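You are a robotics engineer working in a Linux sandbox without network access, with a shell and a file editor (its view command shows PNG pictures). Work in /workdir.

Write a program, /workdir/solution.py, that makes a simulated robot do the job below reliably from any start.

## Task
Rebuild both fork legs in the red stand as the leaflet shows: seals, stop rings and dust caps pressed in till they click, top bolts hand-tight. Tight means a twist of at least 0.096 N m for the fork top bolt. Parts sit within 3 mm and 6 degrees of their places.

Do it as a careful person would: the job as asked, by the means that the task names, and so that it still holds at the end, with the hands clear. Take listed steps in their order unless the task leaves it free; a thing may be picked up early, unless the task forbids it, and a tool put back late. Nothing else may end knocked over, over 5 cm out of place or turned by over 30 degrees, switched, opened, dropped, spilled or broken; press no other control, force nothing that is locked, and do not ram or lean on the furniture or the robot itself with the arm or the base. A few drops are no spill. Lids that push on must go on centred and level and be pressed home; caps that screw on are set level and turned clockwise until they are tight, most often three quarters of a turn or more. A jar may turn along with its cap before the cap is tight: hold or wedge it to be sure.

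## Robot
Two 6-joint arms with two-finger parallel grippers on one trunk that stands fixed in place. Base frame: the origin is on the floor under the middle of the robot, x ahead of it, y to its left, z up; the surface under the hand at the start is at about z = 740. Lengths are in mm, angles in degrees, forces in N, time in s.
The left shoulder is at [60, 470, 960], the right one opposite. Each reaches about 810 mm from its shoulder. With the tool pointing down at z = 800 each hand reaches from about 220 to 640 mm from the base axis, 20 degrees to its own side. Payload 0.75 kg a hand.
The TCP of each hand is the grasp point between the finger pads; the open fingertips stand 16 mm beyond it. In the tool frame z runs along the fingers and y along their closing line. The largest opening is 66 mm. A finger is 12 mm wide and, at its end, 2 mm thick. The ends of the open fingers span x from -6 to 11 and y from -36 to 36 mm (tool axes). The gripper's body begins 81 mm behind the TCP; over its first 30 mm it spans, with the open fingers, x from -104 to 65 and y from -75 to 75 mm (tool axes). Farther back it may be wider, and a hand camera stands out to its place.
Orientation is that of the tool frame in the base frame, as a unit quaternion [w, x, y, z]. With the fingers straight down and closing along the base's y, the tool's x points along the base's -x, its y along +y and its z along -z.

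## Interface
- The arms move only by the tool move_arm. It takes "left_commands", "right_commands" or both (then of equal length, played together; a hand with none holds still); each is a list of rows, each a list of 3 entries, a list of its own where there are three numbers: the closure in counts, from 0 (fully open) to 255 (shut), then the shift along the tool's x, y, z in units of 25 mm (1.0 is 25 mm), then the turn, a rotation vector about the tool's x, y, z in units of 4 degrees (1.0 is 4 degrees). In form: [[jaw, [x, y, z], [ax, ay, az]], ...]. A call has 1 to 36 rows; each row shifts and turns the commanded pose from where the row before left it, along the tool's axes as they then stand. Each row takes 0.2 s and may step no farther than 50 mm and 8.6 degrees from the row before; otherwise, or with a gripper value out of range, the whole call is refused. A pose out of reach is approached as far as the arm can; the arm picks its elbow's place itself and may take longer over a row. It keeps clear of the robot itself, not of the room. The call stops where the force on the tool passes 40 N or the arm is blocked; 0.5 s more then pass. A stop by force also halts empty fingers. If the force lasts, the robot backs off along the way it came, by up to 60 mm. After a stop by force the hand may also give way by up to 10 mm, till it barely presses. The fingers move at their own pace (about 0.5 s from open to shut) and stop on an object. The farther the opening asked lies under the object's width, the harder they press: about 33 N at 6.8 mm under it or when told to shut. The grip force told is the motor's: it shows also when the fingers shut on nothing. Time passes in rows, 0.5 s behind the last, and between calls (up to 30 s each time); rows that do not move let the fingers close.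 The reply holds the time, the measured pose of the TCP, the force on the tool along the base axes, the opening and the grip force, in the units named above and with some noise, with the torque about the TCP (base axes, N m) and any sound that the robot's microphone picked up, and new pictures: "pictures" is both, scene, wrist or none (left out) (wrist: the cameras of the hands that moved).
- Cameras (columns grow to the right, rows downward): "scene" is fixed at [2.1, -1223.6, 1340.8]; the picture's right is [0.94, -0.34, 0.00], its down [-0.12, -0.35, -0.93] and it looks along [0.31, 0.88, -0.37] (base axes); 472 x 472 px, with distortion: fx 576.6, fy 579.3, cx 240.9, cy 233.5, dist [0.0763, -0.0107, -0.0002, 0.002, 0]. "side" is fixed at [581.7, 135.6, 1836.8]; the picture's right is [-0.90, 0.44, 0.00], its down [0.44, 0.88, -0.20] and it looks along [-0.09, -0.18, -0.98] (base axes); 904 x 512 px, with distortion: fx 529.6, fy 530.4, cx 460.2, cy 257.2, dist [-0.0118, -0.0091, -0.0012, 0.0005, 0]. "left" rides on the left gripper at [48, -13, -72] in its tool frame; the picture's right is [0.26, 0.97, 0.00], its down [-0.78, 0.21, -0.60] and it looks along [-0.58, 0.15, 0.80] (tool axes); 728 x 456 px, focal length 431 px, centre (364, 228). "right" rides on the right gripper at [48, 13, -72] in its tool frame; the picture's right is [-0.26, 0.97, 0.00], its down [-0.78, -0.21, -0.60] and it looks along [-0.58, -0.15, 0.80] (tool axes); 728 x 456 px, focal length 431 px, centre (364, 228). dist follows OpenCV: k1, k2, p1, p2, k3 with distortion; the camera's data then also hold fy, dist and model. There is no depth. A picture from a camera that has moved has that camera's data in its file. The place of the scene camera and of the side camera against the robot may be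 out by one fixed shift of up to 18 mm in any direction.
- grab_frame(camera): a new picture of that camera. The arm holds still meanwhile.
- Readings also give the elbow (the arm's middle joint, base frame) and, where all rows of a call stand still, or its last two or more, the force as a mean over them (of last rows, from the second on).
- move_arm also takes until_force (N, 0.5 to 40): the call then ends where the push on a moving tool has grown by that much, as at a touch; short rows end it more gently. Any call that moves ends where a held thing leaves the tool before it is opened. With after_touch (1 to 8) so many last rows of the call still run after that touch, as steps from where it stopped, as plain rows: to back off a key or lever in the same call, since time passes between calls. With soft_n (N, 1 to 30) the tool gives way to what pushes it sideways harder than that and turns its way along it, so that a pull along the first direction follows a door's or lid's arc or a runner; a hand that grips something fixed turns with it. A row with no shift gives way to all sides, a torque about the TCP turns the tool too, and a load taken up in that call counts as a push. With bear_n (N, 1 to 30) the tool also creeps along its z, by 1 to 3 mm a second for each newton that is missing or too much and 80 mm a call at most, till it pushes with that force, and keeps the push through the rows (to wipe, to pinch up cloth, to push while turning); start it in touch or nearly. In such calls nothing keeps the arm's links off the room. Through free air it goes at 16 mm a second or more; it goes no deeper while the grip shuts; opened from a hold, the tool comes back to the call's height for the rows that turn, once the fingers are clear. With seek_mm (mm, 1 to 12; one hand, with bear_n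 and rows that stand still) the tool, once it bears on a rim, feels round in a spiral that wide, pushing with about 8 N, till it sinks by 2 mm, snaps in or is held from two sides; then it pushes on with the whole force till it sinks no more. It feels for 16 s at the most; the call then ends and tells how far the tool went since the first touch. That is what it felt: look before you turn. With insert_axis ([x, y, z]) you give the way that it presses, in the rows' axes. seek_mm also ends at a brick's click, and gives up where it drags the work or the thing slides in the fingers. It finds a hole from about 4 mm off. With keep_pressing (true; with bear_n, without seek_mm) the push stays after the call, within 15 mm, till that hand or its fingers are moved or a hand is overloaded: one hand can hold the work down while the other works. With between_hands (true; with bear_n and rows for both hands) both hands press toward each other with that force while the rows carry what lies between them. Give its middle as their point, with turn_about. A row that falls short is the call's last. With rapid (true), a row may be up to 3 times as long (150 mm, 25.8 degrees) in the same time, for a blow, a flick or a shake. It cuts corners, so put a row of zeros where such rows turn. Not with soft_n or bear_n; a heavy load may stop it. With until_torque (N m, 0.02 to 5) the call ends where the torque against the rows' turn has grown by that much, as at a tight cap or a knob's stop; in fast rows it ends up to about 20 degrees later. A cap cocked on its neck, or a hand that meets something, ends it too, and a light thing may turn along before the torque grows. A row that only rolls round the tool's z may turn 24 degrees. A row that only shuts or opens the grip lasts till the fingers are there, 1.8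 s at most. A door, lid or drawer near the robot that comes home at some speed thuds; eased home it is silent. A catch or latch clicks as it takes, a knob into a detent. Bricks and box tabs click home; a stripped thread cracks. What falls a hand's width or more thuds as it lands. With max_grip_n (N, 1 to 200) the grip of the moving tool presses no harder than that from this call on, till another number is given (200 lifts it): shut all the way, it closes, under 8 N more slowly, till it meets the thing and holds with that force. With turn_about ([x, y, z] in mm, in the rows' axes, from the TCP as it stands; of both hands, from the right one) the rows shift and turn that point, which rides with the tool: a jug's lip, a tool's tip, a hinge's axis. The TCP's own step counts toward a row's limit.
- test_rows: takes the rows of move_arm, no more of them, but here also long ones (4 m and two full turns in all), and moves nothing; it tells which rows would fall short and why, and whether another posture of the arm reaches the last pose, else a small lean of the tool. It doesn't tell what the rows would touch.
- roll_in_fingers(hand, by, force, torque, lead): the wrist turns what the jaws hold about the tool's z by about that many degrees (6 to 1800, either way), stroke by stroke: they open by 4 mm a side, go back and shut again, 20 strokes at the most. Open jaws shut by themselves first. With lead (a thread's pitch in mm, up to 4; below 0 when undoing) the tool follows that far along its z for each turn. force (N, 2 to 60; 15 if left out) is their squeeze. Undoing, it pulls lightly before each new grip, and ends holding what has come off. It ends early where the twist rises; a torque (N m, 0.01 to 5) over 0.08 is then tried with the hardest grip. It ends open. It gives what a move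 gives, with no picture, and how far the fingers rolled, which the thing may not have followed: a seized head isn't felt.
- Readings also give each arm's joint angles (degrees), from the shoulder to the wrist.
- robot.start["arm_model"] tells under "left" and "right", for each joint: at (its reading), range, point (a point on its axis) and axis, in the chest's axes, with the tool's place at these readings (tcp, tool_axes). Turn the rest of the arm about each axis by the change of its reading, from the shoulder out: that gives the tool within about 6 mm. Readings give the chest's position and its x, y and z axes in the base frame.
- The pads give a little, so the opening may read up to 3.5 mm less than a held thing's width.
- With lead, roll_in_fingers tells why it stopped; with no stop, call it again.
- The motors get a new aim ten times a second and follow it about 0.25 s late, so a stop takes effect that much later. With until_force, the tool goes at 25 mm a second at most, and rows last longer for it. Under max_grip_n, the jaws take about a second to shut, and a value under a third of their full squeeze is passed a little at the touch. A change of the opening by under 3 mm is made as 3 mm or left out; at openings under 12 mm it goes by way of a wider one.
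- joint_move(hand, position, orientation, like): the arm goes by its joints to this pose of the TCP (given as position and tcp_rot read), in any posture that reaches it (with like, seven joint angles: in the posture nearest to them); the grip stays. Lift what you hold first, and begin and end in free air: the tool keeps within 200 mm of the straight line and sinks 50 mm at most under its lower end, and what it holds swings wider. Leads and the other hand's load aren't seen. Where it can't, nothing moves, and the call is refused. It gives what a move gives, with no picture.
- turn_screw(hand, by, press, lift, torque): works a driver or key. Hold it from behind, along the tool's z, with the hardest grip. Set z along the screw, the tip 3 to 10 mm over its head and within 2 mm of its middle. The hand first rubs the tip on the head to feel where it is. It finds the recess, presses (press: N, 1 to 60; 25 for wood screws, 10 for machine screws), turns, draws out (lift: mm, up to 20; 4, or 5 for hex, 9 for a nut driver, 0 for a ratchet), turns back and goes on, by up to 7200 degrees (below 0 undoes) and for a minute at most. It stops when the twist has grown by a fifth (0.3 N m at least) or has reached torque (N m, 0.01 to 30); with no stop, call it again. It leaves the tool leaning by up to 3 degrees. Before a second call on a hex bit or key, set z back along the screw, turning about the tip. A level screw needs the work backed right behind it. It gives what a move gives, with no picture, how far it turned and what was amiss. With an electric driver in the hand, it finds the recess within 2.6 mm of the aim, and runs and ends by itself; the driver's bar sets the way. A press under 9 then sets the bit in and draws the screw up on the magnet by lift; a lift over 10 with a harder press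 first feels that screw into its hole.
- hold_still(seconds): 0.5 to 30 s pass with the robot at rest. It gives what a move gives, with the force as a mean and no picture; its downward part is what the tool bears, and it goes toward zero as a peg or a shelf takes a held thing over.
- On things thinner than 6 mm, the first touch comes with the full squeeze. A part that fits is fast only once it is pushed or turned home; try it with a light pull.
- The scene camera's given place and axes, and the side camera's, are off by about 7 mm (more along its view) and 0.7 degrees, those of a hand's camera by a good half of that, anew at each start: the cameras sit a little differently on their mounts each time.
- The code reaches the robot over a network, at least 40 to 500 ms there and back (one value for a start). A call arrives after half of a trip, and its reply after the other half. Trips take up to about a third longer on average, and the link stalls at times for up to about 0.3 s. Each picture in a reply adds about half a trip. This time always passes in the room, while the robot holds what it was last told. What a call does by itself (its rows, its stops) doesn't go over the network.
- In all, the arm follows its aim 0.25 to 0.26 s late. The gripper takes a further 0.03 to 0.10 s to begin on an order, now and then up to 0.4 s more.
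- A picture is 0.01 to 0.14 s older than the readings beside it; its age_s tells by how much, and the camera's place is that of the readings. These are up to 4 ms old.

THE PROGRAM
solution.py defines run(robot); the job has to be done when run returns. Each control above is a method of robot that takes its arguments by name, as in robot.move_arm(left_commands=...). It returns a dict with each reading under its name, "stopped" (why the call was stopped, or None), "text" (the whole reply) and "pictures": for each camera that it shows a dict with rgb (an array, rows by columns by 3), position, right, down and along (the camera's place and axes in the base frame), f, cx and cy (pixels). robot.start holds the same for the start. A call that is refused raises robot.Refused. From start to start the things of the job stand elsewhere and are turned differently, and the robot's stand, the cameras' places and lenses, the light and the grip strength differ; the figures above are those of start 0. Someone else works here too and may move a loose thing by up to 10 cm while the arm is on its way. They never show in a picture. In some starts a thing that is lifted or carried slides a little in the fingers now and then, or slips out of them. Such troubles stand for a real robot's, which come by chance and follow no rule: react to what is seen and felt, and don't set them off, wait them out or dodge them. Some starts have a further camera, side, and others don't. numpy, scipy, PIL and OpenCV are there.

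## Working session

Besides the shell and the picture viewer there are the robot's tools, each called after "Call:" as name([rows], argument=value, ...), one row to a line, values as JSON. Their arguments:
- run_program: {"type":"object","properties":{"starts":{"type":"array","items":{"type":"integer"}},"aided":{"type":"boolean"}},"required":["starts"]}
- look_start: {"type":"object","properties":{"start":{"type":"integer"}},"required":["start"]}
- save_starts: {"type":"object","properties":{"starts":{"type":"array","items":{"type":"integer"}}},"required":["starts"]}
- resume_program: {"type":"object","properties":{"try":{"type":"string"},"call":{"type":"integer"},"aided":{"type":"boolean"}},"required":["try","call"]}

Start 0 reads:
time_s: 0.0
left_position: [279.9, 78.9, 1065.2]
left_tcp_rot: [-0.003, 0.002, 1.0, 0.004]
left_contact_force: [-0.3, -0.6, -0.9]
left_torque: [0.02, -0.01, 0.01]
left_finger_gap: 66.0
left_grasp_force: 0.1
left_joint angles: [60.6, 18.9, 0.0, 63.4, 0.1, 98.3, 60.4]
left_elbow: [134.8, 336.0, 1225.2]
right_position: [310.9, -170.3, 1101.9]
right_tcp_rot: [-0.004, 0.0, 1.0, -0.004]
right_contact_force: [0.2, 0.1, 0.2]
right_torque: [-0.05, 0.0, 0.0]
right_finger_gap: 66.0
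right_grasp_force: 0.1
right_joint angles: [50.1, 7.4, 0.0, 72.7, 0.1, 100.6, 50.0]
right_elbow: [122.9, -394.8, 1249.9]
chest position: [0.0, -0.1, 960.0]
chest axes: [[1.0, 0.0, 0.0], [0.0, 1.0, 0.0], [0.0, 0.0, 1.0]]
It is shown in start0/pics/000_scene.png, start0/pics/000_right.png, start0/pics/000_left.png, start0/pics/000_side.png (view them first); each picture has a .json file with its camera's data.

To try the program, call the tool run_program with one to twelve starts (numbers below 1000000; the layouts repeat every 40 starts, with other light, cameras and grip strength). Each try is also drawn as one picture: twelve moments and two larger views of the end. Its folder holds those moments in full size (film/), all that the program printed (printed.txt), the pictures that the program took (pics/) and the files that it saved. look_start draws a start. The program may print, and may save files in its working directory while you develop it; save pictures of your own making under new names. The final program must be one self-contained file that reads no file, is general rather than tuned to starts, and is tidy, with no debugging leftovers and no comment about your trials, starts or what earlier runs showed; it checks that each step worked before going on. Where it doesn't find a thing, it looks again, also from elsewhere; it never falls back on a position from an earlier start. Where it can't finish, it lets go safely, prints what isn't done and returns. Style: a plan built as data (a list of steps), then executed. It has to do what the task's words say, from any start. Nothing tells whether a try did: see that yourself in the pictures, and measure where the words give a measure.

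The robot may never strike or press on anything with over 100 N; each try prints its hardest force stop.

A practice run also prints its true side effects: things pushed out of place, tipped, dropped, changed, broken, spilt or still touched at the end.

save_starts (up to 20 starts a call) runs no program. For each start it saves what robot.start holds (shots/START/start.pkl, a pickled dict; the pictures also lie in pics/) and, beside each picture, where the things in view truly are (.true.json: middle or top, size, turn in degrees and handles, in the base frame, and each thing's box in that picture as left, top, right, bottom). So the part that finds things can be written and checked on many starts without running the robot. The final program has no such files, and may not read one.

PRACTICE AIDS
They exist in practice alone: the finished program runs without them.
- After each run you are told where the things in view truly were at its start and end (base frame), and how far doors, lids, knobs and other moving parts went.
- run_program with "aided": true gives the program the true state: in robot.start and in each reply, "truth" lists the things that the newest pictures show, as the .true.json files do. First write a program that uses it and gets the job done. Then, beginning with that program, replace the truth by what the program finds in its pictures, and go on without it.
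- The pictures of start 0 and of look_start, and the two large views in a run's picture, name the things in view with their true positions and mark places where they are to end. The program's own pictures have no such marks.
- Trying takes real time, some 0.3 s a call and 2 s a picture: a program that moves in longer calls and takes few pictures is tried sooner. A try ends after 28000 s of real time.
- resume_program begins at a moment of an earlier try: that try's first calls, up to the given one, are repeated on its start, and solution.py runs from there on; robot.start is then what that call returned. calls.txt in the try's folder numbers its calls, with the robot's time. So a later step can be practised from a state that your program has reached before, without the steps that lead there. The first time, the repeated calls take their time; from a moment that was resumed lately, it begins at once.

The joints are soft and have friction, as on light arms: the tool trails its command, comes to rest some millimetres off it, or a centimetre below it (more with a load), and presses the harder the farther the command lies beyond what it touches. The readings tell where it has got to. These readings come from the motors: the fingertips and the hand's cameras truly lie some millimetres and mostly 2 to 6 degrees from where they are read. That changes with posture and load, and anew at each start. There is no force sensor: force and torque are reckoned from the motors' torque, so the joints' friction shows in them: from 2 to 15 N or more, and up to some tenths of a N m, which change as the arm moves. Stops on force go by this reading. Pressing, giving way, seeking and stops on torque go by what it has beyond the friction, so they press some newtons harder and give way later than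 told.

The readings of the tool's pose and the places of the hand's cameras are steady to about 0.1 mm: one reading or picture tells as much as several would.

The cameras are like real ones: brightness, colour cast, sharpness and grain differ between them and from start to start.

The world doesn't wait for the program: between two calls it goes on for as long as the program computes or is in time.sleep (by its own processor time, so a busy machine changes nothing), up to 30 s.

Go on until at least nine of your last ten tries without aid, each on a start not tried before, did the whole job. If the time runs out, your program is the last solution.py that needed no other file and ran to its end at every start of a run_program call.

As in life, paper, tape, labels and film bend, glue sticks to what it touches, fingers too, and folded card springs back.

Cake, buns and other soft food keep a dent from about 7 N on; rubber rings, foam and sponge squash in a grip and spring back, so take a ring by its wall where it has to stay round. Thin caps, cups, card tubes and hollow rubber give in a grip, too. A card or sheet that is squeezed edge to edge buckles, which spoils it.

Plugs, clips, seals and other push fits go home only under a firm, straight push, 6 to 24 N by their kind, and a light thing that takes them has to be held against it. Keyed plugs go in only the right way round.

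```bash
cd /workdir; ls -laR . | head -60; nproc; free -g; python3 -c "import numpy, scipy, cv2, PIL, sys; print(sys.version, numpy.__version__, scipy.__version__, cv2.__version__, PIL.__version__)"; pip list 2>/dev/null
```

```text
.:
total 16
drwxr-xr-x  4 agent agent 4096 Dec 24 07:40 .
drwxr-xr-x 22 root  root  4096 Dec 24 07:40 ..
drwxr-xr-x  2 agent agent 4096 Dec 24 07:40 pics
drwxr-xr-x  3 agent agent 4096 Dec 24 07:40 start0

./pics:
total 8
drwxr-xr-x 2 agent agent 4096 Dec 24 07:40 .
drwxr-xr-x 4 agent agent 4096 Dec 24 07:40 ..

./start0:
total 12
drwxr-xr-x 3 agent agent 4096 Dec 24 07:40 .
drwxr-xr-x 4 agent agent 4096 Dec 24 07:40 ..
drwxr-xr-x 2 agent agent 4096 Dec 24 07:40 pics

./start0/pics:
total 1912
drwxr-xr-x 2 agent agent   4096 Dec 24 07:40 .
drwxr-xr-x 3 agent agent   4096 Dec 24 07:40 ..
-rw-r--r-- 1 agent agent    194 Jan  1  1970 000_left.json
-rw-r--r-- 1 agent agent 507187 Jan  1  1970 000_left.png
-rw-r--r-- 1 agent agent    196 Jan  1  1970 000_right.json
-rw-r--r-- 1 agent agent 462340 Jan  1  1970 000_right.png
-rw-r--r-- 1 agent agent    274 Jan  1  1970 000_scene.json
-rw-r--r-- 1 agent agent 324730 Jan  1  1970 000_scene.png
-rw-r--r-- 1 agent agent    276 Jan  1  1970 000_side.json
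-rw-r--r-- 1 agent agent 630803 Jan  1  1970 000_side.png
2
               total        used        free      shared  buff/cache   available
Mem:               3           0           3           0           0           3
Swap:              0           0           0
3.13.15 (main, Aug  5 2026, 12:25:43) [GCC 15.3.0] 2.3.5 1.16.1 4.12.0 12.3.0
```

View /workdir/start0/pics/000_scene.png

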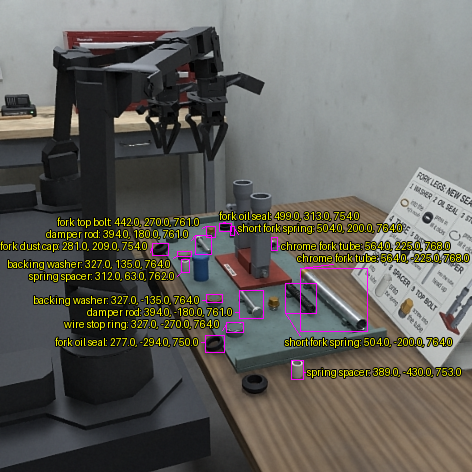

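View /workdir/start0/pics/000_right.png

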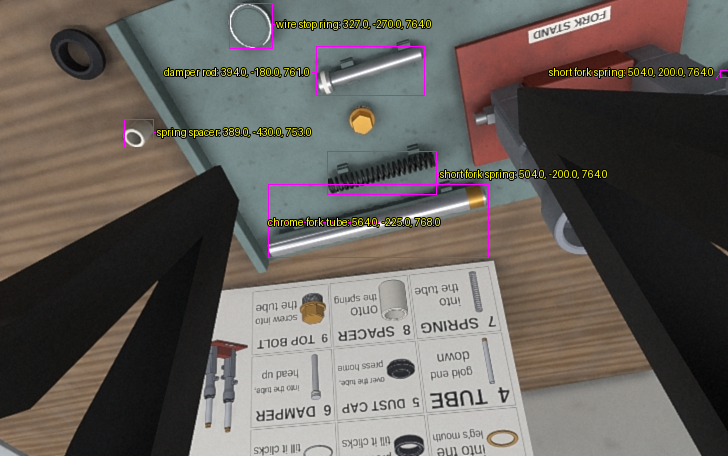

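View /workdir/start0/pics/000_left.png

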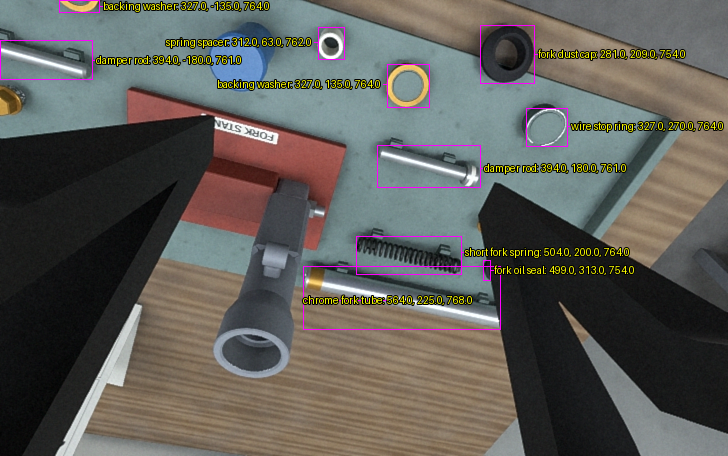

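View /workdir/start0/pics/000_side.png

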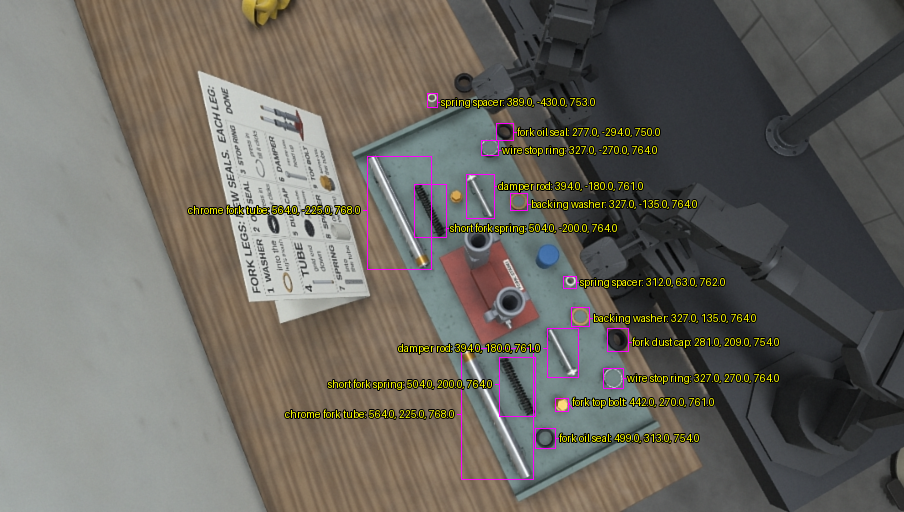

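Call:
save_starts(starts=[0,1,2,3,4,5,6,7,8,9,10,11,12,13,14,15,16,17,18,19])

```text
shots/0: start.pkl, pics/000_scene.true.json, pics/000_right.true.json, pics/000_left.true.json, pics/000_side.true.json
shots/1: start.pkl, pics/000_scene.true.json, pics/000_right.true.json, pics/000_left.true.json, pics/000_side.true.json
shots/2: start.pkl, pics/000_scene.true.json, pics/000_right.true.json, pics/000_left.true.json, pics/000_side.true.json
shots/3: start.pkl, pics/000_scene.true.json, pics/000_right.true.json, pics/000_left.true.json, pics/000_side.true.json
shots/4: start.pkl, pics/000_scene.true.json, pics/000_right.true.json, pics/000_left.true.json, pics/000_side.true.json
shots/5: start.pkl, pics/000_scene.true.json, pics/000_right.true.json, pics/000_left.true.json, pics/000_side.true.json
shots/6: start.pkl, pics/000_scene.true.json, pics/000_right.true.json, pics/000_left.true.json, pics/000_side.true.json
shots/7: start.pkl, pics/000_scene.true.json, pics/000_right.true.json, pics/000_left.true.json, pics/000_side.true.json
shots/8: start.pkl, pics/000_scene.true.json, pics/000_right.true.json, pics/000_left.true.json, pics/000_side.true.json
shots/9: start.pkl, pics/000_scene.true.json, pics/000_right.true.json, pics/000_left.true.json, pics/000_side.true.json
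shots/10: start.pkl, pics/000_scene.true.json, pics/000_right.true.json, pics/000_left.true.json, pics/000_side.true.json
shots/11: start.pkl, pics/000_scene.true.json, pics/000_right.true.json, pics/000_left.true.json, pics/000_side.true.json
shots/12: start.pkl, pics/000_scene.true.json, pics/000_right.true.json, pics/000_left.true.json, pics/000_side.true.json
shots/13: start.pkl, pics/000_scene.true.json, pics/000_right.true.json, pics/000_left.true.json, pics/000_side.true.json
shots/14: start.pkl, pics/000_scene.true.json, pics/000_right.true.json, pics/000_left.true.json, pics/000_side.true.json
shots/15: start.pkl, pics/000_scene.true.json, pics/000_right.true.json, pics/000_left.true.json, pics/000_side.true.json
shots/16: start.pkl, pics/000_scene.true.json, pics/000_right.true.json, pics/000_left.true.json, pics/000_side.true.json
shots/17: start.pkl, pics/000_scene.true.json, pics/000_right.true.json, pics/000_left.true.json, pics/000_side.true.json
shots/18: start.pkl, pics/000_scene.true.json, pics/000_right.true.json, pics/000_left.true.json, pics/000_side.true.json
shots/19: start.pkl, pics/000_scene.true.json, pics/000_right.true.json, pics/000_left.true.json, pics/000_side.true.json
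```

```bash
cd /workdir; cat start0/pics/*.json; echo; ls -R shots | head -40
```

```text
{"position": [232.4, 66.4, 1137.9], "right": [-0.2528, 0.9674, 0.0107], "down": [0.7803, 0.1974, 0.5934], "along": [0.572, 0.1584, -0.8048], "f": 430.6, "cx": 364.0, "cy": 228.0, "age_s": 0.041}{"position": [262.8, -157.7, 1174.5], "right": [0.2561, 0.9666, -0.0091], "down": [0.78, -0.2011, 0.5927], "along": [0.571, -0.1589, -0.8054], "f": 430.6, "cx": 364.0, "cy": 228.0, "age_s": 0.022}{"position": [2.1, -1223.6, 1340.8], "right": [0.9417, -0.3365, 0.0], "down": [-0.1242, -0.3477, -0.9293], "along": [0.3127, 0.8751, -0.3693], "f": 576.6, "cx": 240.9, "cy": 233.5, "fy": 579.3, "dist": [0.0763, -0.0107, -0.0002, 0.002, 0], "model": "radial", "age_s": 0.029}{"position": [581.7, 135.6, 1836.8], "right": [-0.8957, 0.4447, 0.0], "down": [0.4354, 0.8769, -0.2034], "along": [-0.0905, -0.1822, -0.9791], "f": 529.6, "cx": 460.2, "cy": 257.2, "fy": 530.4, "dist": [-0.0118, -0.0091, -0.0012, 0.0005, 0], "model": "radial", "age_s": 0.024}
shots:
0
1
10
11
12
13
14
15
16
17
18
19
2
3
4
5
6
7
8
9

shots/0:
pics
start.pkl

shots/0/pics:
000_left.json
000_left.png
000_left.true.json
000_right.json
000_right.png
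000_right.true.json
000_scene.json
000_scene.png
000_scene.true.json
000_side.json
000_side.png
000_side.true.json
```

```bash
cd /workdir; cat shots/0/pics/000_side.true.json; echo; python3 -c "
import pickle
s=pickle.load(open('shots/0/start.pkl','rb'))
for k,v in s.items():
    if k=='pictures':
        for c,p in v.items(): print(c,{a:(b.shape if a=='rgb' else b) for a,b in p.items()})
    else: print(k,repr(v))
"
```

```text
{"time_s": 0.0, "things": [{"name": "backing washer", "centre": [327.0, 135.0, 764.0], "size": [36.0, 36.0, 2.0], "yaw": -90.0, "tilt": 0, "foot_top_z": [763.0, 764.0], "box": [571, 307, 589, 326]}, {"name": "chrome fork tube", "centre": [564.0, 225.0, 768.0], "size": [26.0, 26.0, 260.0], "yaw": 0.0, "tilt": 90, "foot_top_z": [754.0, 782.0], "box": [461, 348, 533, 479]}, {"name": "damper rod", "centre": [394.0, 180.0, 761.0], "size": [21.0, 21.0, 100.0], "yaw": 0.0, "tilt": 90, "foot_top_z": [750.0, 773.0], "box": [547, 328, 578, 377]}, {"name": "short fork spring", "centre": [504.0, 200.0, 764.0], "size": [19.0, 19.0, 120.0], "yaw": 0.0, "tilt": 90, "foot_top_z": [754.0, 775.0], "box": [499, 357, 535, 416]}, {"name": "spring spacer", "centre": [312.0, 63.0, 762.0], "size": [20.0, 20.0, 26.0], "yaw": -65.0, "tilt": 0, "foot_top_z": [749.0, 775.0], "box": [563, 276, 576, 288]}, {"name": "backing washer", "centre": [327.0, -135.0, 764.0], "size": [36.0, 36.0, 2.0], "yaw": -90.0, "tilt": 0, "foot_top_z": [763.0, 764.0], "box": [510, 193, 527, 210]}, {"name": "chrome fork tube", "centre": [564.0, -225.0, 768.0], "size": [26.0, 26.0, 260.0], "yaw": -180.0, "tilt": 90, "foot_top_z": [754.0, 782.0], "box": [367, 156, 431, 269]}, {"name": "damper rod", "centre": [394.0, -180.0, 761.0], "size": [21.0, 21.0, 100.0], "yaw": 180.0, "tilt": 90, "foot_top_z":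 [750.0, 773.0], "box": [466, 174, 494, 218]}, {"name": "short fork spring", "centre": [504.0, -200.0, 764.0], "size": [19.0, 19.0, 120.0], "yaw": 180.0, "tilt": 90, "foot_top_z": [754.0, 775.0], "box": [414, 184, 446, 237]}, {"name": "spring spacer", "centre": [389.0, -430.0, 753.0], "size": [20.0, 20.0, 26.0], "yaw": 122.0, "tilt": 0, "foot_top_z": [740.0, 766.0], "box": [427, 93, 437, 107]}, {"name": "fork oil seal", "centre": [499.0, 313.0, 754.0], "size": [37.0, 37.0, 10.0], "yaw": -107.0, "tilt": 0, "foot_top_z": [749.0, 759.0], "box": [535, 428, 555, 448]}, {"name": "wire stop ring", "centre": [327.0, 270.0, 764.0], "size": [37.0, 36.0, 2.0], "yaw": -90.0, "tilt": 0, "foot_top_z": [763.0, 765.0], "box": [603, 368, 623, 388]}, {"name": "fork dust cap", "centre": [281.0, 209.0, 754.0], "size": [45.0, 45.0, 17.0], "yaw": 61.0, "tilt": 22, "foot_top_z": [735.0, 774.0], "box": [607, 328, 628, 351]}, {"name": "fork top bolt", "centre": [442.0, 270.0, 761.0], "size": [26.0, 26.0, 25.0], "yaw": -159.0, "tilt": 0, "foot_top_z": [749.0, 774.0], "box": [555, 398, 568, 411]}, {"name": "fork oil seal", "centre": [277.0, -294.0, 750.0], "size": [37.0, 37.0, 10.0], "yaw": -59.0, "tilt": 18, "foot_top_z": [738.0, 763.0], "box": [496, 123, 513, 140]}, {"name": "wire stop ring", "centre": [327.0, -270.0, 764.0], "size": [37.0, 36.0, 2.0], "yaw": -90.0, "tilt": 0, "foot_top_z": [763.0, 765.0], "box": [481, 140, 498, 155]}]}
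stopped None
text 'time_s: 0.0\nleft_position: [279.9, 78.9, 1065.2]\nleft_tcp_rot: [-0.003, 0.002, 1.0, 0.004]\nleft_contact_force: [-0.3, -0.6, -0.9]\nleft_torque: [0.02, -0.01, 0.01]\nleft_finger_gap: 66.0\nleft_grasp_force: 0.1\nleft_joint angles: [60.6, 18.9, 0.0, 63.4, 0.1, 98.3, 60.4]\nleft_elbow: [134.8, 336.0, 1225.2]\nright_position: [310.9, -170.3, 1101.9]\nright_tcp_rot: [-0.004, 0.0, 1.0, -0.004]\nright_contact_force: [0.2, 0.1, 0.2]\nright_torque: [-0.05, 0.0, 0.0]\nright_finger_gap: 66.0\nright_grasp_force: 0.1\nright_joint angles: [50.1, 7.4, 0.0, 72.7, 0.1, 100.6, 50.0]\nright_elbow: [122.9, -394.8, 1249.9]\nchest position: [0.0, -0.1, 960.0]\nchest axes: [[1.0, 0.0, 0.0], [0.0, 1.0, 0.0], [0.0, 0.0, 1.0]]'
time_s 0.0
left_position [279.9, 78.9, 1065.2]
left_tcp_rot [-0.003, 0.002, 1.0, 0.004]
left_contact_force [-0.3, -0.6, -0.9]
left_torque [0.02, -0.01, 0.01]
left_finger_gap 66.0
left_grasp_force 0.1
left_joint angles [60.6, 18.9, 0.0, 63.4, 0.1, 98.3, 60.4]
left_elbow [134.8, 336.0, 1225.2]
right_position [310.9, -170.3, 1101.9]
right_tcp_rot [-0.004, 0.0, 1.0, -0.004]
right_contact_force [0.2, 0.1, 0.2]
right_torque [-0.05, 0.0, 0.0]
right_finger_gap 66.0
right_grasp_force 0.1
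right_joint angles [50.1, 7.4, 0.0, 72.7, 0.1, 100.6, 50.0]
right_elbow [122.9, -394.8, 1249.9]
chest position [0.0, -0.1, 960.0]
chest axes [[1.0, 0.0, 0.0], [0.0, 1.0, 0.0], [0.0, 0.0, 1.0]]
scene {'position': array([    2.1, -1223.6,  1340.8]), 'right': array([ 0.9417, -0.3365,  0.    ]), 'down': array([-0.1242, -0.3477, -0.9293]), 'along': array([ 0.3127,  0.8751, -0.3693]), 'f': 576.6, 'cx': 240.9, 'cy': 233.5, 'fy': 579.3, 'dist': array([ 0.0763, -0.0107, -0.0002,  0.002 ,  0.    ]), 'model': 'radial', 'age_s': 0.029, 'rgb': (472, 472, 3)}
right {'position': array([ 262.8, -157.7, 1174.5]), 'right': array([ 0.2561,  0.9666, -0.0091]), 'down': array([ 0.78  , -0.2011,  0.5927]), 'along': array([ 0.571 , -0.1589, -0.8054]), 'f': 430.6, 'cx': 364.0, 'cy': 228.0, 'age_s': 0.022, 'rgb': (456, 728, 3)}
left {'position': array([ 232.4,   66.4, 1137.9]), 'right': array([-0.2528,  0.9674,  0.0107]), 'down': array([0.7803, 0.1974, 0.5934]), 'along': array([ 0.572 ,  0.1584, -0.8048]), 'f': 430.6, 'cx': 364.0, 'cy': 228.0, 'age_s': 0.041, 'rgb': (456, 728, 3)}
side {'position': array([ 581.7,  135.6, 1836.8]), 'right': array([-0.8957,  0.4447,  0.    ]), 'down': array([ 0.4354,  0.8769, -0.2034]), 'along': array([-0.0905, -0.1822, -0.9791]), 'f': 529.6, 'cx': 460.2, 'cy': 257.2, 'fy': 530.4, 'dist': array([-0.0118, -0.0091, -0.0012,  0.0005,  0.    ]), 'model': 'radial', 'age_s': 0.024, 'rgb': (512, 904, 3)}
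arm_model {'left': {'at': [60.62, 18.86, 0.0, 63.44, 0.13, 98.34, 60.44], 'range': [[-175.0, 175.0], [-104.0, 70.0], [0.0, 0.0], [2.0, 178.0], [-175.0, 175.0], [-105.0, 126.0], [-175.0, 175.0]], 'point': [[60.0, 470.0, -48.0], [60.0, 470.0, 0.0], [60.0, 470.0, 0.0], [135.2, 336.4, 264.6], [232.4, 163.7, 291.4], [281.1, 77.3, 304.8], [280.3, 78.2, 200.1]], 'axis': [[0.0, 0.0, -1.0], [0.8714, 0.4905, 0.0], [0.0, 0.0, 0.0], [0.8714, 0.4905, 0.0], [-0.4861, 0.8636, -0.1339], [0.8716, 0.4903, -0.0022], [0.0074, -0.0087, 0.9999]], 'slides': [False, False, False, False, False, False, False], 'tcp': [279.7, 79.0, 105.1], 'tool_axes': [[-1.0, 0.0027, 0.0066], [0.0028, 1.0, 0.0087], [-0.0066, 0.0087, -0.9999]]}, 'right': {'at': [50.06, 7.36, 0.0, 72.7, 0.05, 100.59, 50.0], 'range': [[-175.0, 175.0], [-104.0, 70.0], [0.0, 0.0], [2.0, 178.0], [-175.0, 175.0], [-105.0, 126.0], [-175.0, 175.0]], 'point': [[60.0, -470.0, -48.1], [60.0, -470.0, 0.0], [60.0, -470.0, 0.0], [122.6, -395.2, 289.9], [249.1, -244.2, 324.4], [312.3, -168.7, 341.7], [311.5, -169.5, 236.9]], 'axis': [[0.0, 0.0, 1.0], [-0.7667, 0.642, 0.0], [0.0, 0.0, 0.0], [-0.7667, 0.642, 0.0], [0.6323, 0.7552, 0.1726], [-0.7668, 0.6418, 0.0009], [-0.008, -0.0082, -0.9999]], 'slides': [False, False, False, False, False, False, False], 'tcp': [310.8, -170.3, 142.0], 'tool_axes': [[-1.0, -0.0004, 0.0072], [-0.0004, 1.0, -0.0082], [-0.0072, -0.0082, -0.9999]]}}
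```

Call:
save_starts(starts=[20,21,22,23,24,25,26,27,28,29,30,31,32,33,34,35,36,37,38,39])

```text
shots/20: start.pkl, pics/000_scene.true.json, pics/000_right.true.json, pics/000_left.true.json, pics/000_side.true.json
shots/21: start.pkl, pics/000_scene.true.json, pics/000_right.true.json, pics/000_left.true.json, pics/000_side.true.json
shots/22: start.pkl, pics/000_scene.true.json, pics/000_right.true.json, pics/000_left.true.json, pics/000_side.true.json
shots/23: start.pkl, pics/000_scene.true.json, pics/000_right.true.json, pics/000_left.true.json, pics/000_side.true.json
shots/24: start.pkl, pics/000_scene.true.json, pics/000_right.true.json, pics/000_left.true.json, pics/000_side.true.json
shots/25: start.pkl, pics/000_scene.true.json, pics/000_right.true.json, pics/000_left.true.json, pics/000_side.true.json
shots/26: start.pkl, pics/000_scene.true.json, pics/000_right.true.json, pics/000_left.true.json, pics/000_side.true.json
shots/27: start.pkl, pics/000_scene.true.json, pics/000_right.true.json, pics/000_left.true.json, pics/000_side.true.json
shots/28: start.pkl, pics/000_scene.true.json, pics/000_right.true.json, pics/000_left.true.json, pics/000_side.true.json
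shots/29: start.pkl, pics/000_scene.true.json, pics/000_right.true.json, pics/000_left.true.json, pics/000_side.true.json
shots/30: start.pkl, pics/000_scene.true.json, pics/000_right.true.json, pics/000_left.true.json, pics/000_side.true.json
shots/31: start.pkl, pics/000_scene.true.json, pics/000_right.true.json, pics/000_left.true.json, pics/000_side.true.json
shots/32: start.pkl, pics/000_scene.true.json, pics/000_right.true.json, pics/000_left.true.json, pics/000_side.true.json
shots/33: start.pkl, pics/000_scene.true.json, pics/000_right.true.json, pics/000_left.true.json, pics/000_side.true.json
shots/34: start.pkl, pics/000_scene.true.json, pics/000_right.true.json, pics/000_left.true.json, pics/000_side.true.json
shots/35: start.pkl, pics/000_scene.true.json, pics/000_right.true.json, pics/000_left.true.json, pics/000_side.true.json
shots/36: start.pkl, pics/000_scene.true.json, pics/000_right.true.json, pics/000_left.true.json, pics/000_side.true.json
shots/37: start.pkl, pics/000_scene.true.json, pics/000_right.true.json, pics/000_left.true.json, pics/000_side.true.json
shots/38: start.pkl, pics/000_scene.true.json, pics/000_right.true.json, pics/000_left.true.json, pics/000_side.true.json
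shots/39: start.pkl, pics/000_scene.true.json, pics/000_right.true.json, pics/000_left.true.json, pics/000_side.true.json
```

```bash
cd /workdir; mkdir -p tools view; cat > tools/truths.py <<'E'
import json,glob,pickle,sys
import numpy as np
def truth(s):
    out=[]
    for f in sorted(glob.glob(f'/workdir/shots/{s}/pics/*.true.json')):
        for t in json.load(open(f))['things']:
            if not any(o['name']==t['name'] and o['centre']==t['centre'] for o in out): out.append(t)
    return out
if __name__=='__main__':
    for s in map(int,sys.argv[1:]):
        st=pickle.load(open(f'/workdir/shots/{s}/start.pkl','rb'))
        print('==',s,list(st['pictures']),st['left_position'],st['right_position'],st['chest position'],st['chest axes'])
        for t in sorted(truth(s),key=lambda t:(t['name'],t['centre'][1])):
            print('  ',t['name'],t['centre'],t['size'],t['yaw'],t['tilt'],t['foot_top_z'],{k:v for k,v in t.items() if k not in('name','centre','size','yaw','tilt','foot_top_z','box')} or '')
E
python3 tools/truths.py 0 1 2 3 4
python3 - <<'E'
import pickle,cv2,numpy as np
st=pickle.load(open('/workdir/shots/0/start.pkl','rb'))
im=st['pictures']['side']['rgb'][50:340,180:390]
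im=cv2.resize(im,None,fx=4,fy=4,interpolation=cv2.INTER_CUBIC)
im=cv2.rotate(im,cv2.ROTATE_90_CLOCKWISE)
cv2.imwrite('/workdir/view/a.png',im[...,::-1])
im=st['pictures']['right']['rgb'][250:,180:540]
im=cv2.resize(im,None,fx=3,fy=3,interpolation=cv2.INTER_CUBIC)
im=cv2.rotate(im,cv2.ROTATE_180)
cv2.imwrite('/workdir/view/b.png',im[...,::-1])
E
```

```text
== 0 ['scene', 'right', 'left', 'side'] [279.9, 78.9, 1065.2] [310.9, -170.3, 1101.9] [0.0, -0.1, 960.0] [[1.0, 0.0, 0.0], [0.0, 1.0, 0.0], [0.0, 0.0, 1.0]]
   backing washer [327.0, -135.0, 764.0] [36.0, 36.0, 2.0] -90.0 0 [763.0, 764.0] 
   backing washer [327.0, 135.0, 764.0] [36.0, 36.0, 2.0] -90.0 0 [763.0, 764.0] 
   chrome fork tube [564.0, -225.0, 768.0] [26.0, 26.0, 260.0] -180.0 90 [754.0, 782.0] 
   chrome fork tube [564.0, 225.0, 768.0] [26.0, 26.0, 260.0] 0.0 90 [754.0, 782.0] 
   damper rod [394.0, -180.0, 761.0] [21.0, 21.0, 100.0] 180.0 90 [750.0, 773.0] 
   damper rod [394.0, 180.0, 761.0] [21.0, 21.0, 100.0] 0.0 90 [750.0, 773.0] 
   fork dust cap [281.0, 209.0, 754.0] [45.0, 45.0, 17.0] 61.0 22 [735.0, 774.0] 
   fork oil seal [277.0, -294.0, 750.0] [37.0, 37.0, 10.0] -59.0 18 [738.0, 763.0] 
   fork oil seal [499.0, 313.0, 754.0] [37.0, 37.0, 10.0] -107.0 0 [749.0, 759.0] 
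   fork top bolt [442.0, 270.0, 761.0] [26.0, 26.0, 25.0] -159.0 0 [749.0, 774.0] 
   short fork spring [504.0, -200.0, 764.0] [19.0, 19.0, 120.0] 180.0 90 [754.0, 775.0] 
   short fork spring [504.0, 200.0, 764.0] [19.0, 19.0, 120.0] 0.0 90 [754.0, 775.0] 
   spring spacer [389.0, -430.0, 753.0] [20.0, 20.0, 26.0] 122.0 0 [740.0, 766.0] 
   spring spacer [312.0, 63.0, 762.0] [20.0, 20.0, 26.0] -65.0 0 [749.0, 775.0] 
   wire stop ring [327.0, -270.0, 764.0] [37.0, 36.0, 2.0] -90.0 0 [763.0, 765.0] 
   wire stop ring [327.0, 270.0, 764.0] [37.0, 36.0, 2.0] -90.0 0 [763.0, 765.0] 
== 1 ['scene', 'right', 'left', 'side'] [344.4, 82.4, 1009.2] [333.5, -252.6, 1077.0] [0.1, -0.0, 960.0] [[1.0, 0.0, 0.0], [0.0, 1.0, 0.0], [0.0, 0.0, 1.0]]
   backing washer [327.0, -235.0, 764.0] [36.0, 36.0, 2.0] -90.0 0 [763.0, 764.0] 
   backing washer [327.0, 35.0, 764.0] [36.0, 36.0, 2.0] -90.0 0 [763.0, 764.0] 
   chrome fork tube [564.0, -325.0, 768.0] [26.0, 26.0, 260.0] -180.0 90 [754.0, 782.0] 
   chrome fork tube [564.0, 125.0, 768.0] [26.0, 26.0, 260.0] 0.0 90 [754.0, 782.0] 
   damper rod [394.0, -280.0, 761.0] [21.0, 21.0, 100.0] 180.0 90 [750.0, 773.0] 
   damper rod [394.0, 80.0, 761.0] [21.0, 21.0, 100.0] 0.0 90 [750.0, 773.0] 
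   fork dust cap [308.0, 255.0, 757.0] [45.0, 45.0, 17.0] 61.0 0 [749.0, 766.0] 
   fork oil seal [364.0, -532.0, 745.0] [37.0, 37.0, 10.0] 53.0 0 [740.0, 750.0] 
   fork oil seal [336.0, -6.0, 754.0] [37.0, 37.0, 10.0] 86.0 0 [749.0, 759.0] 
   fork top bolt [431.0, 99.0, 761.0] [26.0, 26.0, 25.0] 78.0 0 [749.0, 774.0] 
   short fork spring [504.0, -300.0, 764.0] [19.0, 19.0, 120.0] 180.0 90 [754.0, 775.0] 
   short fork spring [504.0, 100.0, 764.0] [19.0, 19.0, 120.0] 0.0 90 [754.0, 775.0] 
   spring spacer [304.0, -325.0, 762.0] [20.0, 20.0, 26.0] 12.0 0 [749.0, 775.0] 
   spring spacer [464.0, 41.0, 762.0] [20.0, 20.0, 26.0] -145.0 0 [749.0, 775.0] 
   wire stop ring [327.0, -370.0, 764.0] [37.0, 36.0, 2.0] -90.0 0 [763.0, 765.0] 
   wire stop ring [327.0, 170.0, 764.0] [37.0, 36.0, 2.0] -90.0 0 [763.0, 765.0] 
== 2 ['scene', 'right', 'left', 'side'] [317.0, 159.2, 1093.8] [333.3, -118.8, 1009.9] [-0.2, 0.0, 959.9] [[1.0, 0.0, 0.0], [0.0, 1.0, 0.0], [0.0, 0.0, 1.0]]
   backing washer [327.0, -135.0, 764.0] [36.0, 36.0, 2.0] -90.0 0 [763.0, 764.0] 
   backing washer [327.0, 135.0, 764.0] [36.0, 36.0, 2.0] -90.0 0 [763.0, 764.0] 
   chrome fork tube [564.0, -225.0, 768.0] [26.0, 26.0, 260.0] -180.0 90 [754.0, 782.0] 
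   chrome fork tube [564.0, 225.0, 768.0] [26.0, 26.0, 260.0] 0.0 90 [754.0, 782.0] 
   damper rod [394.0, -180.0, 761.0] [21.0, 21.0, 100.0] 180.0 90 [750.0, 773.0] 
   damper rod [394.0, 180.0, 761.0] [21.0, 21.0, 100.0] 0.0 90 [750.0, 773.0] 
   fork dust cap [327.0, 335.0, 757.0] [45.0, 45.0, 17.0] -90.0 0 [749.0, 766.0] 
   fork oil seal [427.0, -273.0, 754.0] [37.0, 37.0, 10.0] 113.0 0 [749.0, 759.0] 
   fork oil seal [417.0, 296.0, 754.0] [37.0, 37.0, 10.0] -80.0 0 [749.0, 759.0] 
   fork top bolt [438.0, 200.0, 761.0] [26.0, 26.0, 25.0] -39.0 0 [749.0, 774.0] 
   short fork spring [504.0, -200.0, 764.0] [19.0, 19.0, 120.0] -180.0 90 [754.0, 775.0] 
   short fork spring [504.0, 200.0, 764.0] [19.0, 19.0, 120.0] 0.0 90 [754.0, 775.0] 
   spring spacer [514.0, -321.0, 762.0] [20.0, 20.0, 26.0] 5.0 0 [749.0, 775.0] 
   spring spacer [346.0, 68.0, 762.0] [20.0, 20.0, 26.0] -89.0 0 [749.0, 775.0] 
   wire stop ring [327.0, -270.0, 764.0] [37.0, 36.0, 2.0] -90.0 0 [763.0, 765.0] 
   wire stop ring [327.0, 270.0, 764.0] [37.0, 36.0, 2.0] -90.0 0 [763.0, 765.0] 
== 3 ['scene', 'right', 'left', 'side'] [325.7, 139.6, 1010.3] [313.6, -164.9, 1055.7] [-0.2, 0.2, 960.1] [[1.0, 0.0, 0.0], [0.0, 1.0, 0.0], [0.0, 0.0, 1.0]]
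   backing washer [327.0, -135.0, 764.0] [36.0, 36.0, 2.0] -90.0 0 [763.0, 764.0] 
   backing washer [327.0, 135.0, 764.0] [36.0, 36.0, 2.0] -90.0 0 [763.0, 764.0] 
   chrome fork tube [564.0, -225.0, 768.0] [26.0, 26.0, 260.0] -180.0 90 [754.0, 782.0] 
   chrome fork tube [564.0, 225.0, 768.0] [26.0, 26.0, 260.0] 0.0 90 [754.0, 782.0] 
   damper rod [394.0, -180.0, 761.0] [21.0, 21.0, 100.0] 180.0 90 [750.0, 773.0] 
   damper rod [394.0, 180.0, 761.0] [21.0, 21.0, 100.0] 0.0 90 [750.0, 773.0] 
   fork dust cap [338.0, 65.0, 757.0] [45.0, 45.0, 17.0] 22.0 0 [749.0, 766.0] 
   fork oil seal [337.0, -177.0, 754.0] [37.0, 37.0, 10.0] -84.0 0 [749.0, 759.0] 
   fork oil seal [323.0, -90.0, 754.0] [37.0, 37.0, 10.0] -45.0 0 [749.0, 759.0] 
   fork top bolt [633.0, -24.0, 753.0] [26.0, 26.0, 25.0] 93.0 108 [737.0, 769.0] 
   short fork spring [504.0, -200.0, 764.0] [19.0, 19.0, 120.0] 180.0 90 [754.0, 775.0] 
   short fork spring [504.0, 200.0, 764.0] [19.0, 19.0, 120.0] 0.0 90 [754.0, 775.0] 
   spring spacer [438.0, -262.0, 762.0] [20.0, 20.0, 26.0] 146.0 0 [749.0, 775.0] 
   spring spacer [466.0, 234.0, 762.0] [20.0, 20.0, 26.0] 117.0 0 [749.0, 775.0] 
   wire stop ring [327.0, -270.0, 764.0] [37.0, 36.0, 2.0] -90.0 0 [763.0, 765.0] 
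   wire stop ring [327.0, 270.0, 764.0] [37.0, 36.0, 2.0] -90.0 0 [763.0, 765.0] 
== 4 ['scene', 'right', 'left', 'side'] [345.4, 80.0, 1009.5] [350.3, -229.4, 1057.5] [0.0, -0.0, 960.1] [[1.0, 0.0, 0.0], [0.0, 1.0, 0.0], [0.0, 0.0, 1.0]]
   backing washer [377.0, -235.0, 764.0] [36.0, 36.0, 2.0] -90.0 0 [763.0, 764.0] 
   backing washer [377.0, 35.0, 764.0] [36.0, 36.0, 2.0] -90.0 0 [763.0, 764.0] 
   chrome fork tube [614.0, -325.0, 768.0] [26.0, 26.0, 260.0] -180.0 90 [754.0, 782.0] 
   chrome fork tube [614.0, 125.0, 768.0] [26.0, 26.0, 260.0] 0.0 90 [754.0, 782.0] 
   damper rod [444.0, -280.0, 761.0] [21.0, 21.0, 100.0] 180.0 90 [750.0, 773.0] 
   damper rod [444.0, 80.0, 761.0] [21.0, 21.0, 100.0] 0.0 90 [750.0, 773.0] 
   fork dust cap [426.0, 254.0, 757.0] [45.0, 45.0, 17.0] 166.0 0 [749.0, 766.0] 
   fork oil seal [466.0, -570.0, 745.0] [37.0, 37.0, 10.0] 171.0 0 [740.0, 750.0] 
   fork oil seal [500.0, 132.0, 754.0] [37.0, 37.0, 10.0] 64.0 0 [749.0, 759.0] 
   fork top bolt [561.0, 264.0, 761.0] [26.0, 26.0, 25.0] -139.0 0 [749.0, 774.0] 
   short fork spring [554.0, -300.0, 764.0] [19.0, 19.0, 120.0] -180.0 90 [754.0, 775.0] 
   short fork spring [554.0, 100.0, 764.0] [19.0, 19.0, 120.0] 0.0 90 [754.0, 775.0] 
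   spring spacer [327.0, -357.0, 753.0] [20.0, 20.0, 26.0] -44.0 0 [740.0, 766.0] 
   spring spacer [501.0, 224.0, 762.0] [20.0, 20.0, 26.0] -155.0 0 [749.0, 775.0] 
   wire stop ring [377.0, -370.0, 764.0] [37.0, 36.0, 2.0] -90.0 0 [763.0, 765.0] 
   wire stop ring [377.0, 170.0, 764.0] [37.0, 36.0, 2.0] -90.0 0 [763.0, 765.0] 
```

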